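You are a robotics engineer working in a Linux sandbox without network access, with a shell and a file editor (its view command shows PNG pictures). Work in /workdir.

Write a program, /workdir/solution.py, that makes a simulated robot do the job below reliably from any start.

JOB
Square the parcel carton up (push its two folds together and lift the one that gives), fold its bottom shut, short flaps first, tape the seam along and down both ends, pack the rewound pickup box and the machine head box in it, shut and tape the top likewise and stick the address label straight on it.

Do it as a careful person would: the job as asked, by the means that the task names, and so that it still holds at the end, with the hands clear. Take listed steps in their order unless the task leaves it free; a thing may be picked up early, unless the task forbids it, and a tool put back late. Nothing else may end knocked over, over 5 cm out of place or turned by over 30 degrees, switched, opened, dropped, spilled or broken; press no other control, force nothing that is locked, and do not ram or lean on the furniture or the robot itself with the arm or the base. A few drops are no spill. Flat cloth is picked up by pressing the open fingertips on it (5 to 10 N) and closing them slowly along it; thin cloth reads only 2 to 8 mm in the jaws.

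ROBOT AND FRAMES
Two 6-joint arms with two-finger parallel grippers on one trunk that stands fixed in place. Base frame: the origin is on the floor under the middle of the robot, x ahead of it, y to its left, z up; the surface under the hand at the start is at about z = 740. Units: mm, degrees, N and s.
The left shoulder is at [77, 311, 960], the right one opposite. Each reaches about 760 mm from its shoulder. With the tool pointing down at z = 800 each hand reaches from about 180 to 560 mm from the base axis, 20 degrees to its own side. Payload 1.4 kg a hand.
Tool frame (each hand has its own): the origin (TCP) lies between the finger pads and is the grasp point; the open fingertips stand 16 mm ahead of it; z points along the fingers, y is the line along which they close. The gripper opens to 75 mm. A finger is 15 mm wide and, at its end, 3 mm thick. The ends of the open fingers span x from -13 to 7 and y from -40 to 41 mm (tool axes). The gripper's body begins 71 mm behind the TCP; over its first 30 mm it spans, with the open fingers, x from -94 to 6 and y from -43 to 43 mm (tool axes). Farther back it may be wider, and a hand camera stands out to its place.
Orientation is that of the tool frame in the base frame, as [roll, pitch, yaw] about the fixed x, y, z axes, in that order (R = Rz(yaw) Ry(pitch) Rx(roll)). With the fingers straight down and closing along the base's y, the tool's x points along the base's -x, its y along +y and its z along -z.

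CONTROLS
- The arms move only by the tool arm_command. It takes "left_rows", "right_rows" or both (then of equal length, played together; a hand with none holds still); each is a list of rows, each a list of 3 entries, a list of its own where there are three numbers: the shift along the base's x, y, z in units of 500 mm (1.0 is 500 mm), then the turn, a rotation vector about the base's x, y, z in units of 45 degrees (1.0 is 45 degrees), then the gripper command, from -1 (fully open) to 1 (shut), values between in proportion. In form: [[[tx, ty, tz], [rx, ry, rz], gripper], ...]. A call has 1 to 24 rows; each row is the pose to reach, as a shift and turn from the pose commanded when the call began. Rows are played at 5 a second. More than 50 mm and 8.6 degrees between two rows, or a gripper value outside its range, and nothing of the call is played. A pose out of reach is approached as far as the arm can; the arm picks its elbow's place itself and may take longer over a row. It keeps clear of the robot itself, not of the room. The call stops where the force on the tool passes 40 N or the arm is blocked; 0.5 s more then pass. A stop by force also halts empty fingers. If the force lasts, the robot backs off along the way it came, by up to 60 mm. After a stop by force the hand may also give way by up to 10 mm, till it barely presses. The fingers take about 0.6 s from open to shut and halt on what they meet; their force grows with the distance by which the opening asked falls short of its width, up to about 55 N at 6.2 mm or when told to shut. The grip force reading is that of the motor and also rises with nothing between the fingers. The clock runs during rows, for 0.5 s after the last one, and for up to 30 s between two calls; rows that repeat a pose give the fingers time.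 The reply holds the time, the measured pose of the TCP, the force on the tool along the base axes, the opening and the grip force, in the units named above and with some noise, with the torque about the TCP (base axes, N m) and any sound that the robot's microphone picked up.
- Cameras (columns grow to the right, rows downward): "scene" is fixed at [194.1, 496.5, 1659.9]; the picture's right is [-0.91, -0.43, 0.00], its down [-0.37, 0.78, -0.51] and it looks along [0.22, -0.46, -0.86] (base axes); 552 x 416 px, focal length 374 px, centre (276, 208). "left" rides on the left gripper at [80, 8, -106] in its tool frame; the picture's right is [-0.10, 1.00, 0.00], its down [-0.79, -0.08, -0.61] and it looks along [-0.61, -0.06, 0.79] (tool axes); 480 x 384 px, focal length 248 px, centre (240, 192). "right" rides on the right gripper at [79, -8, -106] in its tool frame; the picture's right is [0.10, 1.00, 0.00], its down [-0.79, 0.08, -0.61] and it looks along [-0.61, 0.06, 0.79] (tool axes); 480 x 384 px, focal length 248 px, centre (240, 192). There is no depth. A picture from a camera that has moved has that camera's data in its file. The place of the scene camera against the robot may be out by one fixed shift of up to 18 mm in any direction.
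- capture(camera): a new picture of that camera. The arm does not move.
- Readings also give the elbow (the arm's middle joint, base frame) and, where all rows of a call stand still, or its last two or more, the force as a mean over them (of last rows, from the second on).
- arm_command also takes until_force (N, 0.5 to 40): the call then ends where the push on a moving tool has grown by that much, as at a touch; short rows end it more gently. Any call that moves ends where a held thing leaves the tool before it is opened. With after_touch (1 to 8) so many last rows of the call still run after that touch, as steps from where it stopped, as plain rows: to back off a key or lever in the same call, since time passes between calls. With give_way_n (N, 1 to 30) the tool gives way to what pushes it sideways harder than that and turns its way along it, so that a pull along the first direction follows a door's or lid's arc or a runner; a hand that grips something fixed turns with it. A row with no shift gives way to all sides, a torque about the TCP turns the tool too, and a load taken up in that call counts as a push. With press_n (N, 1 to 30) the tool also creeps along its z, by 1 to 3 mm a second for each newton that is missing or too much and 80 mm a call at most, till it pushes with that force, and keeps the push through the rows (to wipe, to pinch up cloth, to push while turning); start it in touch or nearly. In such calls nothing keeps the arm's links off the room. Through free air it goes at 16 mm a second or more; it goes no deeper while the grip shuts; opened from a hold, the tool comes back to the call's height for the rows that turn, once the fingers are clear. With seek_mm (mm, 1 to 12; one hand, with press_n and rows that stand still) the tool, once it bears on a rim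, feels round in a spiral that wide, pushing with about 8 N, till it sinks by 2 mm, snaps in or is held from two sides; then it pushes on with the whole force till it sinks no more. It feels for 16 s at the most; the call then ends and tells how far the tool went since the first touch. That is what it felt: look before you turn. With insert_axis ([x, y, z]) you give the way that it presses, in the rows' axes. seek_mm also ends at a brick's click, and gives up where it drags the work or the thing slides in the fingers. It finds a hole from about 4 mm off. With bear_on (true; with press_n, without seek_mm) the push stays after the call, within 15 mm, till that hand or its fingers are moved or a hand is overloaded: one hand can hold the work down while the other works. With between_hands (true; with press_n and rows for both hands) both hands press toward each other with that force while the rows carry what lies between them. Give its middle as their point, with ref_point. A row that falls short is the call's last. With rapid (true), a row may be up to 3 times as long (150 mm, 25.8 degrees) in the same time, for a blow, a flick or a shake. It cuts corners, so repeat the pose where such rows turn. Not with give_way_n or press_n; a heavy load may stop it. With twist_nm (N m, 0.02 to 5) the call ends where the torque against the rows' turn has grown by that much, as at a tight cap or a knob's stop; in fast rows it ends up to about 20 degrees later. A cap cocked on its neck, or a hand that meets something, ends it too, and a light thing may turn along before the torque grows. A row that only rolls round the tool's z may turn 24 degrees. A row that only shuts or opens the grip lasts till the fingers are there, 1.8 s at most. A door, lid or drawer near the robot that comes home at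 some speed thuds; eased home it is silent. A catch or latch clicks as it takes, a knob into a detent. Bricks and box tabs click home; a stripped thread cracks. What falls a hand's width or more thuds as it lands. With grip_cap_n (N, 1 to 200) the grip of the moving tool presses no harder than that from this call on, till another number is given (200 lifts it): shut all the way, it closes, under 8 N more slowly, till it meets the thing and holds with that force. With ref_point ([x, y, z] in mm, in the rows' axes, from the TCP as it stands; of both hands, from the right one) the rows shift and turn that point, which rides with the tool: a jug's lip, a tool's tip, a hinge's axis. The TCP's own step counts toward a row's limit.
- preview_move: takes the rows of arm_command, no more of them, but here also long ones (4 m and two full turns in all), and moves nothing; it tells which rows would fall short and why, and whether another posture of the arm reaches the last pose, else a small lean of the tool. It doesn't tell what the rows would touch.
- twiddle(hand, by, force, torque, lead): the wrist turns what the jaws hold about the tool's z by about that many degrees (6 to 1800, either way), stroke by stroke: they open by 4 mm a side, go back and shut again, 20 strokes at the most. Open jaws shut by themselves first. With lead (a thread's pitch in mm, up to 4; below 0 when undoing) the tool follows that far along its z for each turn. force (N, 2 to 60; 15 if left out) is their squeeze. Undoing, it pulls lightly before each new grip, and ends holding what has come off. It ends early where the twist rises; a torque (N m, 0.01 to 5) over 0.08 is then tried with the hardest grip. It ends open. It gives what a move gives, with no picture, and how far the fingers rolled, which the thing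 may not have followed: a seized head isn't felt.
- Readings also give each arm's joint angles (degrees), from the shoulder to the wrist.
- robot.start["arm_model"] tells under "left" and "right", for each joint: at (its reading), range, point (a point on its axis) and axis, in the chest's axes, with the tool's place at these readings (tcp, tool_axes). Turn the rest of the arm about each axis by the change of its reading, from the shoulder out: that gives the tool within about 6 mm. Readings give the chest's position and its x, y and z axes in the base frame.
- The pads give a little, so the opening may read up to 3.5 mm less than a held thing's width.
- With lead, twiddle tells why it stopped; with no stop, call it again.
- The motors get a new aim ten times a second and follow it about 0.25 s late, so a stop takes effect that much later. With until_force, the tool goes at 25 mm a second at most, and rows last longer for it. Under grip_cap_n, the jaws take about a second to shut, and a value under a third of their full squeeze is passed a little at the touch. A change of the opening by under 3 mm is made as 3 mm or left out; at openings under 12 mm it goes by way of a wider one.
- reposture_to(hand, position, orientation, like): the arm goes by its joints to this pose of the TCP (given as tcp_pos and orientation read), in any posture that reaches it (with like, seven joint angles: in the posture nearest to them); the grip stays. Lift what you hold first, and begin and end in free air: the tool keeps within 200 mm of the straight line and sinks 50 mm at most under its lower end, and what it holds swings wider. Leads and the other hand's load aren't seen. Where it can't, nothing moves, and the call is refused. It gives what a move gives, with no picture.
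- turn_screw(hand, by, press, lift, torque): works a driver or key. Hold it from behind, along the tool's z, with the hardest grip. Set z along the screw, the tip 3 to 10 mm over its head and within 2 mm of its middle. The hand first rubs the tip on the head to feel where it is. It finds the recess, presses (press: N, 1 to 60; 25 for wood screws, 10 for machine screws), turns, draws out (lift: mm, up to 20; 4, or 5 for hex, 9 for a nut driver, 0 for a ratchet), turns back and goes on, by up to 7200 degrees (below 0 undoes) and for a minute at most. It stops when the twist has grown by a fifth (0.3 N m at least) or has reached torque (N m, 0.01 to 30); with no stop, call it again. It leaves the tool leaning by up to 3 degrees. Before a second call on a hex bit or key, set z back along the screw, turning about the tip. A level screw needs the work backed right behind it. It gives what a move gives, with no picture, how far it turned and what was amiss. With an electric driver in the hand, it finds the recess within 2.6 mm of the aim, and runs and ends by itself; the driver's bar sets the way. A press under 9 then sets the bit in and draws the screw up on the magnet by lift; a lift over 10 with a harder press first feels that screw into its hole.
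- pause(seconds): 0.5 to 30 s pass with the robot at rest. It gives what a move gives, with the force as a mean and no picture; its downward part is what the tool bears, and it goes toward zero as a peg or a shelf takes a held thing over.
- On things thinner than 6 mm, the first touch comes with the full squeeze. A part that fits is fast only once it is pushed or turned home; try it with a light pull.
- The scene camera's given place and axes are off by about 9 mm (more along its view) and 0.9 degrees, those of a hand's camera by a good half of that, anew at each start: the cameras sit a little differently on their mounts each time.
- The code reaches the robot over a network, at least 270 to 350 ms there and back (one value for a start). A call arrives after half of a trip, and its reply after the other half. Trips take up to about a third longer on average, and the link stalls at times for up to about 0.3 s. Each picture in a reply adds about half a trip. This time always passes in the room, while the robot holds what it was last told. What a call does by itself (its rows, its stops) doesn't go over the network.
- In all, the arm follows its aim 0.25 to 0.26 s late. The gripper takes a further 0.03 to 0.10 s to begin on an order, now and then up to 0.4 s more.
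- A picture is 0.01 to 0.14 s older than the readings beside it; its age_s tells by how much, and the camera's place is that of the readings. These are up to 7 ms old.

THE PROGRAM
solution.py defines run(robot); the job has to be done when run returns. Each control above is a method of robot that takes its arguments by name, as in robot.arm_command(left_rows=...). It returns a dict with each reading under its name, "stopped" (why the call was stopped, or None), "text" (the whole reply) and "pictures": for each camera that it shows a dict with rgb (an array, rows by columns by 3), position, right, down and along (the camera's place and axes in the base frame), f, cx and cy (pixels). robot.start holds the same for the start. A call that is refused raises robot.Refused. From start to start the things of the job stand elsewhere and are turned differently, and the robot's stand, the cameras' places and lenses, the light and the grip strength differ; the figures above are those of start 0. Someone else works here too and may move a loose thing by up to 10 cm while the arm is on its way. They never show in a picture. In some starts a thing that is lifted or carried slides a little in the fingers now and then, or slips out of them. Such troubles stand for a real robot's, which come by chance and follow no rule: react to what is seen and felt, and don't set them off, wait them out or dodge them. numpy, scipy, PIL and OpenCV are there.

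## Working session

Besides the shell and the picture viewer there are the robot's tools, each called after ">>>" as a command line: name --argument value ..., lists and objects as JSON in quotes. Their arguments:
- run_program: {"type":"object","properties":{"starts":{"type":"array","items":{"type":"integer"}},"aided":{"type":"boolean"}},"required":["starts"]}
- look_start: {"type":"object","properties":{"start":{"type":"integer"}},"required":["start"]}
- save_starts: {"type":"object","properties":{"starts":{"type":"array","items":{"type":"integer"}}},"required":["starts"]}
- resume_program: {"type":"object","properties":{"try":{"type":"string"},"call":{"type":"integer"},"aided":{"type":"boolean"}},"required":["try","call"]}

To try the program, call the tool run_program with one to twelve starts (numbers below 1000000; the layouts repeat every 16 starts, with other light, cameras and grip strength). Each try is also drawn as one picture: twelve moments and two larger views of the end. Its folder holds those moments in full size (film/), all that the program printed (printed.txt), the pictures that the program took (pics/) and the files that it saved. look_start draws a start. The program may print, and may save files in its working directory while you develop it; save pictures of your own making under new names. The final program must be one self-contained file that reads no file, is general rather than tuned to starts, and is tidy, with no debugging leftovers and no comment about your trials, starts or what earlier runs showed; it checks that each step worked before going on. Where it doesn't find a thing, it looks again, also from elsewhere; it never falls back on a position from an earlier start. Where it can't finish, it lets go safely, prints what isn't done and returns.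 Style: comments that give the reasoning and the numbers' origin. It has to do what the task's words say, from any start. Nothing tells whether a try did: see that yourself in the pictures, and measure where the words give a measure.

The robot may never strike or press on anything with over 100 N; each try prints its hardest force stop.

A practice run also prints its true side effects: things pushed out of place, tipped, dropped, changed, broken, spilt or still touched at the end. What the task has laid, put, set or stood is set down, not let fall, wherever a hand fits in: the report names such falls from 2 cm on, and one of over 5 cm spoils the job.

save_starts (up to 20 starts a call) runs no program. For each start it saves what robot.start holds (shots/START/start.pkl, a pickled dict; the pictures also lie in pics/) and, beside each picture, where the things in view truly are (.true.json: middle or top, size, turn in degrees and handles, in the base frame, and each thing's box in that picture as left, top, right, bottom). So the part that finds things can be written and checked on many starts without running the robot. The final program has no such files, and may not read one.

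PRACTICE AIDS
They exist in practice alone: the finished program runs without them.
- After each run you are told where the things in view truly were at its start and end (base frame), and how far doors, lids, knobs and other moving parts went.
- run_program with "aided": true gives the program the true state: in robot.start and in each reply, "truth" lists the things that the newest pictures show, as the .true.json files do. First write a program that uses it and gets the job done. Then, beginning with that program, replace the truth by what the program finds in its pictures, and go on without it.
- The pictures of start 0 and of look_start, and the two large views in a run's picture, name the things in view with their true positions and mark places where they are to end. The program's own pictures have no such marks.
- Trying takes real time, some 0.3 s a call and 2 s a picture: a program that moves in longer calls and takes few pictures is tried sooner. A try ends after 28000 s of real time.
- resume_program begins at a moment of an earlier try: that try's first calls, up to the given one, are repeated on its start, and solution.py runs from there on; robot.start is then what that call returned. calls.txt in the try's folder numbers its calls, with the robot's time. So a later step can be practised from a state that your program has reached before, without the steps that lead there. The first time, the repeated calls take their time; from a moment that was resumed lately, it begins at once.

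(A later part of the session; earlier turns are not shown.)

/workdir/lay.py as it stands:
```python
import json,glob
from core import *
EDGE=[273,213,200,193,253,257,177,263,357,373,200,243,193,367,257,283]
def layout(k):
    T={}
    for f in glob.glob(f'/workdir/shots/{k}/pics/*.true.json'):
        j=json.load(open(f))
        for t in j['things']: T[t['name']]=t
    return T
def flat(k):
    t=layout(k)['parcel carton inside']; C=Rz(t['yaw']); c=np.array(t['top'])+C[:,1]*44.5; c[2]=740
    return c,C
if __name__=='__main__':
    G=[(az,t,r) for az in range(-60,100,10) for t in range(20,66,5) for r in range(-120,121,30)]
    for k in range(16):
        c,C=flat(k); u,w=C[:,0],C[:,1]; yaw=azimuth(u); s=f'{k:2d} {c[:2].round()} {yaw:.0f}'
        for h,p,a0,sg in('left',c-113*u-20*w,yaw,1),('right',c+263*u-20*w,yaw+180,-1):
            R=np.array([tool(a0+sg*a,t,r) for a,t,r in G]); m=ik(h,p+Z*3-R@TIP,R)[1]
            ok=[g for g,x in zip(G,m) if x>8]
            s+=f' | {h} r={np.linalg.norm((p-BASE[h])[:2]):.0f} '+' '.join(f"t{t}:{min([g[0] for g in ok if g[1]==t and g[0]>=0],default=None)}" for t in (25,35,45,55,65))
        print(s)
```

```bash
cd /workdir && wc -l core.py job.py aided.py && cat core.py
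```

```text
  431 core.py
 1148 job.py
  144 aided.py
 1723 total
import functools
import itertools
import re
from collections import namedtuple

import cv2
import numpy as np
from scipy.optimize import least_squares
from scipy.sparse.csgraph import dijkstra
from scipy.spatial.transform import Rotation


# ---------------------------------------------------------------- geometry

def V(*a):
    return np.array(a, float)


X, Y, Z = np.eye(3)
HANDS = ('left', 'right')
OTHER = {'left': 'right', 'right': 'left'}
TABLE = 740.0


def unit(v):
    return np.asarray(v, float) / np.linalg.norm(v)


def sin(deg):
    return np.sin(np.radians(deg))


def cos(deg):
    return np.cos(np.radians(deg))


def exp(turn):
    """Rotation matrix of a rotation vector in degrees."""
    return cv2.Rodrigues(np.radians(turn))[0]


def log(R):
    return np.degrees(Rotation.from_matrix(R).as_rotvec())


def Rz(deg):
    return exp(Z * deg)


def heading(deg):
    return V(cos(deg), sin(deg), 0)


def azimuth(v):
    return np.degrees(np.arctan2(v[1], v[0]))


def wrap(deg, period=360):
    return (deg + period / 2) % period - period / 2


def cross(a, b):
    return V(a[1] * b[2] - a[2] * b[1], a[2] * b[0] - a[0] * b[2], a[0] * b[1] - a[1] * b[0])


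def frame(z, x):
    """Axes with this z, and x as near to the given one as can be."""
    z = unit(z)
    x = unit(x - z * (x @ z))
    return np.array([x, cross(z, x), z]).T


def blend(A, B, t):
    return exp(log(B @ A.T) * t) @ A


DOWN = frame(-Z, -X)


def tool(az, tilt, roll=0):
    """Fingers leaning by tilt from straight down toward az; at roll 0 the camera trails."""
    return Rz(az) @ exp(-Y * tilt) @ DOWN @ Rz(roll)


Box = namedtuple('Box', 'c R size')


def box_distance(P, box):
    d = np.abs((P - box.c) @ box.R) - np.asarray(box.size) / 2
    return np.linalg.norm(np.maximum(d, 0), axis=-1) + np.minimum(d.max(-1), 0)


# ---------------------------------------------------------------- the arms

# Link lengths and joint ranges as robot.start["arm_model"] gives them.
BASE = {'left': V(60, 300, 960), 'right': V(60, -300, 960)}
UPPER, FORE, WRIST, CRANK = 264.0, 252.2, 74.0, 13.76
HAND = V(44, 0, 166.3)
Q_MIN, Q_MAX = V(-140, -88, 2, -88, -88, -118), V(140, 118, 175, 88, 88, 118)
# Each joint is a spring (N m/rad): torque reading over deflection.
STIFFNESS = V(80, 80, 80, 10, 10, 10)
TIP = V(0, 0, 16)


def ik(hand, p, R):
    """Joint angles, least margin to a limit (degrees) and points along the links; takes stacks."""
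    W = p - R @ HAND - BASE[hand]
    a = np.arctan2(W[..., 1], W[..., 0])
    ca, sa = np.cos(a), np.sin(a)

    def in_plane(v):
        return ca * v[..., 0] + sa * v[..., 1], ca * v[..., 1] - sa * v[..., 0], v[..., 2]

    def point(r, z):
        return BASE[hand] + np.stack([(20 + r) * ca, (20 + r) * sa, z], -1)

    zx, zy, zz = in_plane(R[..., 2])
    xx, xy, xz = in_plane(R[..., 0])
    yaw, pitch = np.arcsin(np.clip(zy, -1, 1)), np.arctan2(-zz, zx)
    cp, sp = np.cos(pitch), np.sin(pitch)
    roll = np.arctan2(np.cos(yaw) * xy - np.sin(yaw) * (xx * cp - xz * sp), -xx * sp - xz * cp)
    r, z = np.hypot(W[..., 0], W[..., 1]) - 20 - WRIST * cp, W[..., 2] + WRIST * sp
    d = np.hypot(r, z)
    bend = np.arccos(np.clip((d * d - UPPER ** 2 - FORE ** 2) / (2 * UPPER * FORE), -1, 1))
    j2 = np.arctan2(r, z) - np.arctan2(FORE * np.sin(bend), UPPER + FORE * np.cos(bend))
    j3 = bend + np.radians(CRANK)
    q = np.degrees(np.stack([a, j2, j3, pitch + np.pi / 2 - j2 - j3, yaw, roll], -1))
    margin = np.minimum(np.minimum(q - Q_MIN, Q_MAX - q).min(-1), (UPPER + FORE - d) / 2)
    elbow, wrist, last = point(UPPER * np.sin(j2), UPPER * np.cos(j2)), point(r, z), W + BASE[hand]
    motor = last + 55 * np.stack([sp * ca, sp * sa, cp], -1)
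    links = np.stack([elbow, .67 * elbow + .33 * wrist, .33 * elbow + .67 * wrist, wrist, last, motor], -2)
    return q, margin, links


def fk(hand, q):
    """TCP and axes at these joint angles; takes stacks."""
    a, j2, j3, j4, yaw, roll = np.moveaxis(q, -1, 0)[..., None]
    fore, pitch = j2 + j3 - CRANK, j2 + j3 + j4 - 90
    out, side = cos(a) * X + sin(a) * Y, cos(a) * Y - sin(a) * X
    ahead, below = cos(pitch) * out - sin(pitch) * Z, -sin(pitch) * out - cos(pitch) * Z
    last = (BASE[hand] + out * (20 + UPPER * sin(j2) + FORE * sin(fore))
            + Z * (UPPER * cos(j2) + FORE * cos(fore)) + WRIST * ahead)
    z, y = cos(yaw) * ahead + sin(yaw) * side, cos(yaw) * side - sin(yaw) * ahead
    x = cos(roll) * below + sin(roll) * y
    R = np.stack([x, np.cross(z, x), z], -1)
    return last + R @ HAND, R


def jacobian(hand, q):
    """Rows: the TCP's shift (m) and turn (rad) for one radian of each joint."""
    p, R = fk(hand, q)
    A, pitch = Rz(q[0]), q[1] + q[2] + q[3] - 90
    shoulder = BASE[hand] + 20 * A[:, 0]
    elbow = shoulder + A @ V(sin(q[1]), 0, cos(q[1])) * UPPER
    last = p - R @ HAND
    wrist = last - A @ V(cos(pitch), 0, -sin(pitch)) * WRIST
    axes = np.array([Z, A[:, 1], A[:, 1], A[:, 1], A @ V(sin(pitch), 0, cos(pitch)), R[:, 2]])
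    points = np.array([BASE[hand], shoulder, elbow, wrist, last, last])
    return np.vstack([np.cross(axes, p - points).T / 1000, axes.T])


def wrench(force, arm=0 * Z):
    """Force (N) and torque (N m) about the TCP, for a force that acts arm (mm) away from it."""
    return np.concatenate([force, cross(arm, force) / 1000])


@functools.lru_cache(None)
def hand_points(hand, opening):
    """Balls (middles in tool axes, radii) that cover the fin-shaped fingers, body and camera."""
    balls = []
    for side in (-1, 1):
        for z, x0, x1, thick in [(15, -7, 6, 3), (0, -17, 7, 4), (-18, -32, 8, 7), (-38, -50, 10, 14),
                                 (-50, -68, 11, 18), (-60, -92, 12, 21), (-70, -92, 12, 21)]:
            for x in np.linspace(x0, x1, 2 + int((x1 - x0) / 30)):
                balls += [(x, side * opening / 2, z, 0), (x, side * (opening / 2 + thick), z, 0)]
    balls += [(x, y, z, 0) for x in (-90, -44, 6) for y in (-43, 0, 43) for z in (-71, -85)]
    balls += [(-44, 0, -105, 30), (-44, 0, -135, 30), (-72, 0, -95, 18), (10, 0, -110, 8),
              (45, 0, -110, 8), (82, 8 if hand == 'left' else -8, -108, 18)]
    balls = np.array(balls, float)
    return balls[:, :3], balls[:, 3]


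def arm_balls(hand, p, R, opening):
    """Balls that cover hand and arm at these poses, their radii, and the joint margin."""
    _, margin, links = ik(hand, p, R)
    P, radii = hand_points(hand, opening)
    P = p[..., None, :] + P @ np.swapaxes(R, -1, -2)
    return np.concatenate([P, links], -2), np.r_[radii, 45, 38, 38, 42, 35, 36], margin


# The robot's own platform and mast, measured in the scene camera's pictures.
BODY = [Box(V(40, 0, 873), np.eye(3), (250, 850, 50)), Box(V(-40, 0, 1300), np.eye(3), (70, 70, 850)),
        *[Box(base - Z * 25, np.eye(3), (130, 130, 110)) for base in BASE.values()]]


def clearance(P, radii, boxes, floor=TABLE):
    """Least distance of each set of balls from the table and the boxes."""
    d = (P[..., 2] - radii).min(-1) - floor
    for box in boxes:
        d = np.minimum(d, (box_distance(P, box) - radii).min(-1))
    return d


def arm_boxes(hand, p, R, opening):
    """The arm as an obstacle for the other one."""
    links = ik(hand, p, R)[2]
    boxes = [Box(p + R @ V(*c), R, size) for c, size in
             [((-5, 0, -4), (26, opening + 12, 40)), ((-21, 0, -34), (62, opening + 28, 22)),
              ((-41, 0, -58), (104, opening + 42, 28)), ((-44, 0, -85), (100, 86, 30)),
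              ((-44, 0, -135), (64, 64, 70)), ((50, 0, -108), (100, 44, 36))]]
    for a, b in (BASE[hand], links[0]), (links[0], links[3]), (links[3], links[4]), (links[4], links[5]):
        boxes.append(Box((a + b) / 2, frame(b - a, V(.3, .5, .8)), (76, 76, np.linalg.norm(b - a) + 60)))
    return boxes


def find_route(hand, start, goal, opening, boxes, held=None):
    """Joint angles along a free way between two postures, or None. A roadmap is searched, and
    only the legs of the shortest way are checked. Near its ends the way may be as tight as they are."""
    def room(q):
        p, R = fk(hand, q)
        P, radii, margin = arm_balls(hand, p, R, opening)
        if held is not None:
            P = np.concatenate([P, p[:, None] + held[0] @ np.swapaxes(R, 1, 2)], 1)
            radii = np.r_[radii, held[1]]
        return np.where(margin > min(3, tightest), clearance(P, radii, boxes), -99), p

    def leg(a, b):
        return a + (b - a) * np.linspace(0, 1, 2 + int(np.abs(b - a) @ lever / 22))[:, None]

    def free(q):
        d, p = room(q)
        near = [e - 2 + .25 * np.linalg.norm(p - at, axis=1) for e, at in zip(ends, places)]
        return d >= np.minimum(wanted, np.minimum(*near))

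    lever = V(8, 8, 7, 4, 3, 2)  # about the mm that the hand moves for a degree of each joint
    tightest = min(ik(hand, *fk(hand, q))[1] for q in (start, goal)) - 1
    ends, places = room(np.array([start, goal]))
    random = np.random.default_rng(0)
    for count, wanted in (0, 25), (100, 25), (100, 12), (400, 12), (400, 5):
        nodes = [start, goal]
        for q in start, goal:
            p, R = fk(hand, q)
            for back, up in itertools.product((0, 40, 90), (0, 40, 90, 160)):
                nodes.append(ik(hand, p - R[:, 2] * back + Z * up, R)[0])
        for share in np.linspace(0, 1, 5 if count else 0):
            q = start + (goal - start) * share
            p, R = fk(hand, q)
            for nearer, up in itertools.product((0, 50, 110, 180), (0, 30, 70, 130, 200)):
                nodes.append(ik(hand, p - heading(q[0]) * nearer + Z * up, R)[0])
        t = random.random((count, 1))
        around = start + (goal - start) * t + random.normal(size=(count, 6)) * V(18, 18, 22, 22, 20, 25)
        nodes = np.vstack([nodes, around + V(0, -12, -5, 0, 0, 0)])
        keep = free(nodes) & (nodes > Q_MIN).all(1) & (nodes < Q_MAX).all(1)
        keep[:2] = True
        nodes = nodes[keep]
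        cost = np.linalg.norm((nodes[:, None] - nodes) * lever, axis=2) + 40
        checked = set()
        for _ in range(40 + count // 2):
            length, before = dijkstra(cost, indices=0, return_predecessors=True)
            if not np.isfinite(length[1]):
                break
            route = [1]
            while route[0]:
                route.insert(0, before[route[0]])
            for i, j in zip(route, route[1:]):
                if (i, j) not in checked and not free(leg(nodes[i], nodes[j])).all():
                    cost[i, j] = cost[j, i] = 0
                    break
                checked.add((i, j))
            else:
                return np.vstack([leg(nodes[i], nodes[j])[1:] for i, j in zip(route, route[1:])])
    return None


# A wanted state of a hand: TCP, axes, opening (mm) and the wrench that it is to exert.
Way = namedtuple('Way', 'p R opening push', defaults=(None,) * 4)
FREE = np.zeros(6)


def fill(last, way):
    """What a way leaves out stays as it was."""
    return Way(*(a if b is None else b for a, b in zip(last, way)))


class Arms:
    """Plays wanted poses on the robot. The joints are springs, so a push or a carried weight
    is made by commanding each joint beyond its wanted angle by torque / stiffness."""

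    stretch = .06

    def __init__(self, robot):
        self.robot, self.reply, self.sounds = robot, robot.start, []
        self.load = {h: (0.0, 0 * Z) for h in HANDS}
        self.sent = {h: self.pose(h) for h in HANDS}
        self.want = {h: Way(*self.pose(h), 75, FREE) for h in HANDS}

    def call(self, name, **args):
        reply = getattr(self.robot, name)(**args)
        if 'left_tcp_pos' in reply:
            self.reply = reply
        self.sounds += re.findall(r'\w+', ' '.join(re.findall(r'heard:(.*)', reply['text'])))
        return reply

    def heard(self, sound):
        """How often this sound has come since it was last asked for."""
        count = self.sounds.count(sound)
        self.sounds = [other for other in self.sounds if other != sound]
        return count

    def pose(self, hand):
        R = Rotation.from_euler('xyz', self.reply[hand + '_orientation'], degrees=True).as_matrix()
        return np.array(self.reply[hand + '_tcp_pos'], float), R

    def opening(self, hand):
        return self.reply[hand + '_opening']

    def weight(self, hand, R):
        newtons, middle = self.load[hand]
        return wrench(newtons * Z, R @ middle)

    def command(self, hand, way):
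        q = ik(hand, way.p, way.R)[0]
        J = jacobian(hand, q)
        bend = J.T @ (way.push + self.weight(hand, way.R)) / STIFFNESS
        # The robot calls an arm blocked once its command lies some 75 mm from it.
        bend *= self.stretch / max(self.stretch, np.linalg.norm(J[:3] @ bend))
        return fk(hand, np.clip(q + np.degrees(bend), Q_MIN + 1, Q_MAX - 1))

    def line(self, hand, ways, step=35, turn=7, start=None):
        """Rows along straight lines through these ways; what a way leaves out stays as it was."""
        rows, last = [], start or self.want[hand]
        for way in ways:
            way = fill(last, way)
            spin = log(way.R @ last.R.T)
            n = int(np.ceil(max(1, np.linalg.norm(way.p - last.p) / step, np.linalg.norm(spin) / turn,
                                np.linalg.norm(way.push[:3] - last.push[:3]) / 2.5)))
            for t in np.arange(1, n + 1) / n:
                rows.append(Way(last.p + (way.p - last.p) * t, exp(spin * t) @ last.R, way.opening,
                                last.push + (way.push - last.push) * t))
            last = way
        return rows

    def play(self, paths, **options):
        """Plays rows for one hand or both together; returns why it was stopped, or None."""
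        paths = {h: list(itertools.accumulate(rows, fill, initial=self.want[h]))[1:] for h, rows in paths.items()}
        n = max(len(rows) for rows in paths.values())
        steps, last = [], dict(self.sent)
        for i in range(n):
            ways = {h: rows[min(i, len(rows) - 1)] for h, rows in paths.items()}
            poses = {h: self.command(h, way) for h, way in ways.items()}
            parts = int(np.ceil(max(max(1, np.linalg.norm(p - last[h][0]) / 48,
                                        np.linalg.norm(log(R @ last[h][1].T)) / 8.3)
                                    for h, (p, R) in poses.items())))
            for t in np.arange(1, parts + 1) / parts:
                steps.append({h: (last[h][0] + (p - last[h][0]) * t, blend(last[h][1], R, t), ways[h])
                              for h, (p, R) in poses.items()})
            last.update(poses)
        for i in range(0, len(steps), 24):
            chunk = steps[i:i + 24]
            rows = {h + '_rows': self.rows(h, [(*s[h][:2], s[h][2].opening) for s in chunk]) for h in paths}
            reply = self.call('arm_command', **rows, **options)
            for h in paths:
                self.sent[h], self.want[h] = chunk[-1][h][:2], chunk[-1][h][2]
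            if reply['stopped'] or 'as far as the arm can' in reply['text']:
                self.recover(paths)
                return reply['stopped'] or 'out of reach'
        return None

    def rows(self, hand, poses):
        p0, R0 = self.sent[hand]
        return [[((p - p0) / 500).tolist(), (log(R @ R0.T) / 45).tolist(), float(np.clip(1 - opening / 37.5, -1, 1))]
                for p, R, opening in poses]

    def reaches(self, hand, ways, then=()):
        """Asks the robot whether its own guard would let the hand take these ways, and then the other
        hand those. Three rows lead there, and don't count."""
        commands = [self.command(hand, fill(self.want[hand], way)) for way in ways[:12]]
        start, goal = ik(hand, *self.sent[hand])[0], ik(hand, *commands[0])[0]
        poses = {hand: list(zip(*fk(hand, start + (goal - start) * V(.25, .5, .75)[:, None]))) + commands}
        if then:
            other = OTHER[hand]
            poses[other] = [self.sent[other]] * len(poses[hand]) + [self.command(other, way) for way in then]
            poses[hand] += commands[-1:] * len(then)
        try:
            reply = self.call('preview_move', **{h + '_rows': self.rows(h, [(*c, 0) for c in poses[h]]) for h in poses})
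        except self.robot.Refused:
            return True
        return all(int(row) <= 3 for row in re.findall(r"row (\d+): the arm would meet", reply['text']))

    def recover(self, hands):
        """After a stop the commanded pose isn't told, so it is set anew to where the hand is."""
        for h in hands:
            p, R = self.pose(h)
            self.sent[h], self.want[h] = (p, R), Way(p, R, self.want[h].opening, FREE)
            try:
                self.call('reposture_to', hand=h, position=self.reply[h + '_tcp_pos'],
                          orientation=self.reply[h + '_orientation'], like=self.reply[h + '_joint angles'])
            except self.robot.Refused:
                # The motors' torque then shows it roughly.
                q = ik(h, p, R)[0]
                felt = np.r_[self.reply[h + '_contact_force'], self.reply[h + '_torque']]
                self.sent[h] = fk(h, q - np.degrees(jacobian(h, q).T @ felt / STIFFNESS))

    def move(self, hand, *ways, step=35, turn=7, **options):
        return self.play({hand: self.line(hand, ways, step, turn)}, **options)

    def move_both(self, left, right, step=35, turn=7):
        return self.play({'left': self.line('left', left, step, turn),
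                          'right': self.line('right', right, step, turn)})

    def shift(self, hand, by, **options):
        return self.move(hand, Way(self.want[hand].p + by), **options)

    def grip(self, hand, opening, **options):
        way = self.want[hand]._replace(opening=opening)
        return self.play({hand: [way] * 3}, **options)

    def error(self, hand):
        """How far the hand is from where it is wanted: shift (mm) and turn (degrees)."""
        (p, R), want = self.pose(hand), self.want[hand]
        return p - want.p, log(R @ want.R.T)

    def exerted(self, hand, point=TIP):
        """The force (N) that the hand exerts at this point of the tool, from the springs' deflection."""
        p, R = self.pose(hand)
        q = ik(hand, p, R)[0]
        J = jacobian(hand, q)
        torque = STIFFNESS * np.radians(ik(hand, *self.sent[hand])[0] - q) - J.T @ self.weight(hand, R)
        A = J.T @ np.array([wrench(e, R @ point) for e in np.eye(3)]).T
        friction = V(.8, .8, .8, .15, .15, .15)
        return np.linalg.lstsq(A / friction[:, None], torque / friction, rcond=None)[0]
```

```bash
cd /workdir; cat aided.py
```

```text
"""dev: the job with the truth in place of the eyes; logs, checkpoints, recorded pictures"""
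import os, pickle, glob, time, json, traceback, re
from job import *
import lay
np.set_printoptions(precision=0, suppress=True, linewidth=220)
def I(v): return '['+' '.join(f'{x:.0f}' for x in v)+']'
KNOWN='/workdir/known'
class Log:
    quick=False; said={}; n=0; clock=0; quiet=(); cams=('scene',); step=''
    def call(s,name,**k):
        s.n+=1; r=super().call(name,**k); s.clock=r.get('time',s.clock)
        for t in r.get('truth') or []: s.truth[t['name']]=t; s.seen[t['name']]=s.n
        if name=='arm_command':
            x=[l for l in r['text'].split('\n') if not l.startswith(('left_','right_','chest','time','left joints','right joints'))]
            if x==['heard: rip']: s.rip=True
            elif x or r['stopped']: s.say(f'  #{s.n} !',r['stopped'] or '',' '.join(x)[:200])
        return r
    def say(s,*a):
        with open('log.txt','a') as f: print(*a,file=f)
    def record(s,cam,tag):
        r=s.call('capture',camera=cam); pic=r['pictures'][cam]
        d=dict(pic=pic,cam=cam,tag=tag,step=s.step,n=s.n,pose={h:s.pose(h) for h in HANDS},opening={h:s.opening(h) for h in HANDS},truth=r.get('truth'),
               state={k:v for k,v in s.__dict__.items() if k in('carton','flaps','shear','gun','hold','goods','label','flat','spot','carries','things','seam')})
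        os.makedirs('rec',exist_ok=True); pickle.dump(d,open(f'rec/{s.n:04d}.pkl','wb')); return pic
    def brief(s):
        T=s.truth; t=T.get('parcel carton',{})
        a=' '.join(f"{n[14]}{n.split()[3][0].upper()}={x['now']:.0f}" for n,x in sorted(T.items()) if n.startswith('parcel carton ') and 'now' in x and not n.endswith(('back wall','right wall')) and abs(x['now'])>2.5)
        i=T.get('parcel carton inside',{})
        a+=' RIP'*s.__dict__.pop('rip',False)
        return f"{a} in{I(i.get('top',[]))} y{i.get('yaw',0):.0f} t{t.get('tilt',0):.0f}"
    def note(s,tag,*more):
        for c in s.extra.get(tag.split()[0],s.cams): s.record(c,tag)
        s.say(f"#{s.n} t{s.reply['time']:.0f} {tag}",*[I(m) if isinstance(m,np.ndarray) else m for m in more],*[f"{h[0]}:e{I(s.error(h)[0])}F{I(s.exerted(h))}o{s.opening(h):.0f}" for h in HANDS if s.want[h] is not s.said.get(h) and tag!='roll'],'|',s.brief()); s.said=dict(s.want)
        end='bottom' if s.step[-1]=='1' else 'top'; F=[t['now'] for n,t in s.truth.items() if n.endswith(end+' flap') and s.seen.get(n,0)>s.n-3] if s.step[:4]=='shut' else []
        if tag=='shut' and min(F+[90])<75 or tag=='flattened' and max(F+[0])<60: raise Trouble('flaps')
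    def planned(s,hand,path,option,score):
        s.say('   plan',hand,path.__name__,tuple(x if isinstance(x,str) else int(x) for x in option),round(score)); super().planned(hand,path,option,score)
    extra={'closing':(),'landing':(),'roll':(),'over':('scene','left','right'),'peeled':('scene','left','right'),'laid':('scene','left','right'),'gun':('scene','right'),'shut':('scene','left')}
    def save(s):
        d=dict(s.__dict__); d.pop('robot'); d['reply']={k:v for k,v in s.reply.items() if k!='pictures'}
        pickle.dump(d,open(f"ck_{s.step.replace(' ','_')}_{s.n}_t{s.clock:.2f}.pkl",'wb'))
class Aided(Log,Job):
    def __init__(s,robot):
        s.truth={}; s.seen={}; s.k=int(os.getcwd().split('start')[-1])%16
        if os.path.exists(f'{KNOWN}/{s.k}.json'): s.truth.update(json.load(open(f'{KNOWN}/{s.k}.json')))
        for t in robot.start.get('truth') or []: s.truth[t['name']]=t
        super().__init__(robot)
    def glance(s,hand,target,tag,dist=340):
        o,K=V(80,8*(1 if hand=='left' else -1),-106),frame(V(-.61,-.06*(1 if hand=='left' else -1),.79),V(-.1*(1 if hand=='left' else -1),1,0))@exp(X*14)
        az=azimuth(target-BASE[hand])
        def viewing(el,d,roll):
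            v=heading(az)*cos(el)-Z*sin(el); R=frame(v,heading(az-90))@Rz(roll)@K.T
            return [Way(target-v*d-R@o,R,75)]
        op=s.plan(hand,viewing,grid((80,70,60,50,40),(dist,dist-40),range(0,360,15)),s.room()+s.arm(OTHER[hand]),cost=lambda el,d,roll:(80-el)/5+(dist-d)/20)
        s.go(hand,viewing(*op)[0]); s.record(hand,tag)
    def peek(s,hand,target,az,tag):
        o,K=V(80,8*(1 if hand=='left' else -1),-106),frame(V(-.61,-.06*(1 if hand=='left' else -1),.79),V(-.1*(1 if hand=='left' else -1),1,0))@exp(X*14)
        def viewing(el,d,roll,da):
            v=heading(az+da)*cos(el)-Z*sin(el); R=frame(v,heading(az+da-90))@Rz(roll)@K.T
            return [Way(target-v*d-R@o,R,75)]
        op=s.plan(hand,viewing,grid((10,20,30,40,50,60),(180,220,260),range(0,360,30),range(-60,61,20)),s.room()+s.arm(OTHER[hand]),cost=lambda el,d,roll,da:el/10+abs(da)/10)
        s.go(hand,viewing(*op)[0]); s.record(hand,tag)
    def ends(s):
        c=s.carton; az=azimuth(c.R[:,0]); s.peek('left',c.top(113,0,-25),az+180,'left end'); s.peek('right',c.top(-113,0,-25),az,'right end')
    def survey(s):
        pts=[V(x,y,760) for x in(300,450,600) for y in range(-550,400,100)]
        for h in HANDS: s.park(h,*pts)
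        s.record('scene','survey'); s.edge=lay.EDGE[s.k]; s.read('carton'); m=s.flat.p+s.flat.R[:,0]*75
        g=s.truth.get('red tape gun')
        if not s.quick or not g or 'address label' not in s.truth:
            s.glance('right',np.array(g['centre'],float) if g else V(m[0],m[1]-350,769),'gun'); s.glance('right',m,'flat',380)
            s.glance('left',(np.array(s.truth['rewound pickup box']['centre'])+s.truth['address label']['centre'])/2,'board')
        for n in('gun','label',*GOODS): s.read(n)
        T=s.truth; B=lambda t:[Box(np.array(t['centre'],float),Rz(t['yaw']),t['size'])]
        s.things['feeder']=[Box(s.label.p+s.label.R[:,0]*26-Z*38,s.label.R,(118,120,75))]
        s.things['board']=B(T['olive work board']) if 'olive work board' in T else [Box(V(*(s.things['feeder'][0].c*.42+sum(g.p for g in s.goods.values())*.29)[:2],746),s.label.R,(320,200,12))]
        t=T.get('carton leaflet',{'centre':[s.edge+525,s.flat.p[1]-90],'yaw':-90}); n=heading(t['yaw']+90)
        s.things['leaflet']=[Box(V(*t['centre'][:2],872)-n*28,frame(unit(n*96+Z*265),heading(t['yaw'])),(420,44,282))]
        s.things['cloth']=[Box(V(T['red tape gun']['centre'][0]+10,T['red tape gun']['centre'][1]-250,760),np.eye(3),(170,170,40))]
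        for h,P in (('right',[(470,-300,820),(340,-230,900),(450,-40,820)]),('left',[(370,-90,820),(520,40,900),(420,230,890)])):
            if s.quick: break
            for p in P: s.show_fingers(h,V(*p)); s.record('scene','fingers '+h); s.record(h,'fingers '+h)
            s.park(h,*pts)
        os.makedirs(KNOWN,exist_ok=True)
        if not os.path.exists(f'{KNOWN}/{s.k}.json'): json.dump(T,open(f'{KNOWN}/{s.k}.json','w'))
    def read(s,name):
        T=s.truth
        if name=='carton':
            t=T['parcel carton inside']; top=np.array(t['top'],float)
            if not hasattr(s,'carton'):
                R=Rz(t['yaw']); s.flat=Pose(V(*(top+R[:,1]*44.5)[:2],TABLE),R); s.angle=sorted((s.seen.get(n,0),T[n]['now'] if 'back' not in n else 180-T[n]['now']) for n in T if n.endswith('wall') and 'now' in T[n])[-1][1]
                s.things['carton']=tube(s.flat,s.angle); return s.flat.p
            c=s.carton; az=azimuth(c.R[:,0]); R=Rz(wrap(t['yaw']-az,180))@c.R
            m=top+R[:,2]*44.5*(-1 if c.foot==ON_FLAPS else 1); m[2]=c.c[2]
            W=sorted((s.seen.get(n,0),T[n]['now'] if 'back' not in n else 180-T[n]['now']) for n in T if n.endswith('wall') and 'now' in T[n]); s.shear=W[-1][1]
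            m=m-R[:,0]*76.75*cos(s.shear); s.carton=Carton(m,R,c.foot,cos(s.shear)*(1 if c.foot==ON_FLAPS else -1)); return m
        if name=='gun':
            g=T['red tape gun']; G=Rz(g['yaw']); s.gun=Pose(V(*(np.array(g['centre'])+G@V(142,-51.5,0))[:2],769),G); s.things['gun']=gun_boxes(s.gun); return s.gun.p
        if name=='label':
            t=T['address label']; s.label=Pose(np.array(t['centre'],float),Rz(t['yaw']+90)); return s.label.p
        t=T[name]; old=s.goods.get(name); yaw=t['yaw'] if old is None else azimuth(old.R[:,0])+wrap(t['yaw']-azimuth(old.R[:,0]),180)
        s.goods[name]=Pose(V(*t['centre'][:2],t['foot_top_z'][1]),Rz(yaw)); s.things[name]=[box_of(name,s.goods[name])]; return s.goods[name].p
    def confirm(s,name):
        was=(s.carton.c if hasattr(s,'carton') else s.flat.p) if name=='carton' else s.gun.p if name=='gun' else s.label.p if name=='label' else s.goods[name].p
        for c in 'scene','left','right': s.record(c,'confirm '+name)
        d=s.read(name)-was
        if np.linalg.norm(d)>4: s.say('   confirm',name,'moved',I(d))
        if np.linalg.norm(d)>25: raise Moved(name)
    def true_roller(s):
        g=s.truth['red tape gun']; c=np.array(g['centre'],float); d=np.array(g['handles'][0])-c; G=s.held_gun().R
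        a=unit(G@V(-89,-17,0)); G=exp(np.degrees(cross(a,unit(d))))@G
        return c+G@V(142,-51.5,0)
    def roller_offset(s):
        for c in 'left','scene': s.record(c,'align')
        s.read('carton'); return (s.true_roller()-s.carton.top(0,0))@s.carton.R
    def find_flat(s):
        for h in HANDS: s.park(h,*[s.flat.p+s.flat.R@V(x,y,0) for x in(-113,75,263) for y in(-126,126)])
        s.record('scene','flat'); was=s.flat
        if s.seen.get('parcel carton inside')!=s.n: s.glance('right',s.flat.p+Z*60,'find',380)
        s.read('carton'); s.say('   flat',I(s.flat.p),'off',I(s.flat.p-was.p),round(azimuth(s.flat.R[:,0])),'angle',round(s.angle))
    def find_carton(s):
        for h in HANDS: s.park(h,s.carton.c,*[s.carton.at(x,y,50) for x in(-100,100) for y in(-70,70)])
        s.record('scene','find'); was=s.carton
        if s.seen.get('parcel carton inside')!=s.n: s.glance('right',s.carton.c,'find',380)
        s.read('carton'); s.things['carton']=grown([s.carton.block(CARD if s.step in('find3','find3b','find7') else FLAP)],5)
        s.say('   found',I(s.carton.c),'az',round(azimuth(s.carton.R[:,0])),'off',I(s.carton.c-was.c),'shear',s.shear,s.brief())
        if s.shear<40: raise Trouble('flat')
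def main(robot,cls=Aided,until=None,**attrs):
    b=cls(robot) if robot.start.get('time',1)<.01 else cls.__new__(cls); first=None; t0=time.time()
    if robot.start.get('time',1)>=.01:
        k=os.getcwd().split('_')[-1]; T=robot.start['time']; f=min(sorted(glob.glob(f"/workdir/runs/*_{k}/ck_*.pkl"),key=os.path.getmtime)[::-1],key=lambda f:round(abs(float(f.split('_t')[-1][:-4])-T),2))
        Carton.__new__.__defaults__=(0.,); b.__dict__.update(pickle.load(open(f,'rb'))); b.robot=robot; b.__dict__.setdefault('sounds',[]); first=b.step; b.say('resumed',f)
    b.__dict__.update(attrs)
    try:
        for name,step in b.steps():
            if first and name!=first: continue
            first=None; b.step=name; b.save(); b.say(f"== {name} call {b.n} t{b.reply['time']:.0f} real {time.time()-t0:.0f}")
            if name==until: break
            for _ in range(3):
                try: step(); break
                except Moved as e: b.say('   MOVED',e)
    except Exception:
        b.say(traceback.format_exc()[-700:]); print('failed in',b.step)
    return b
```

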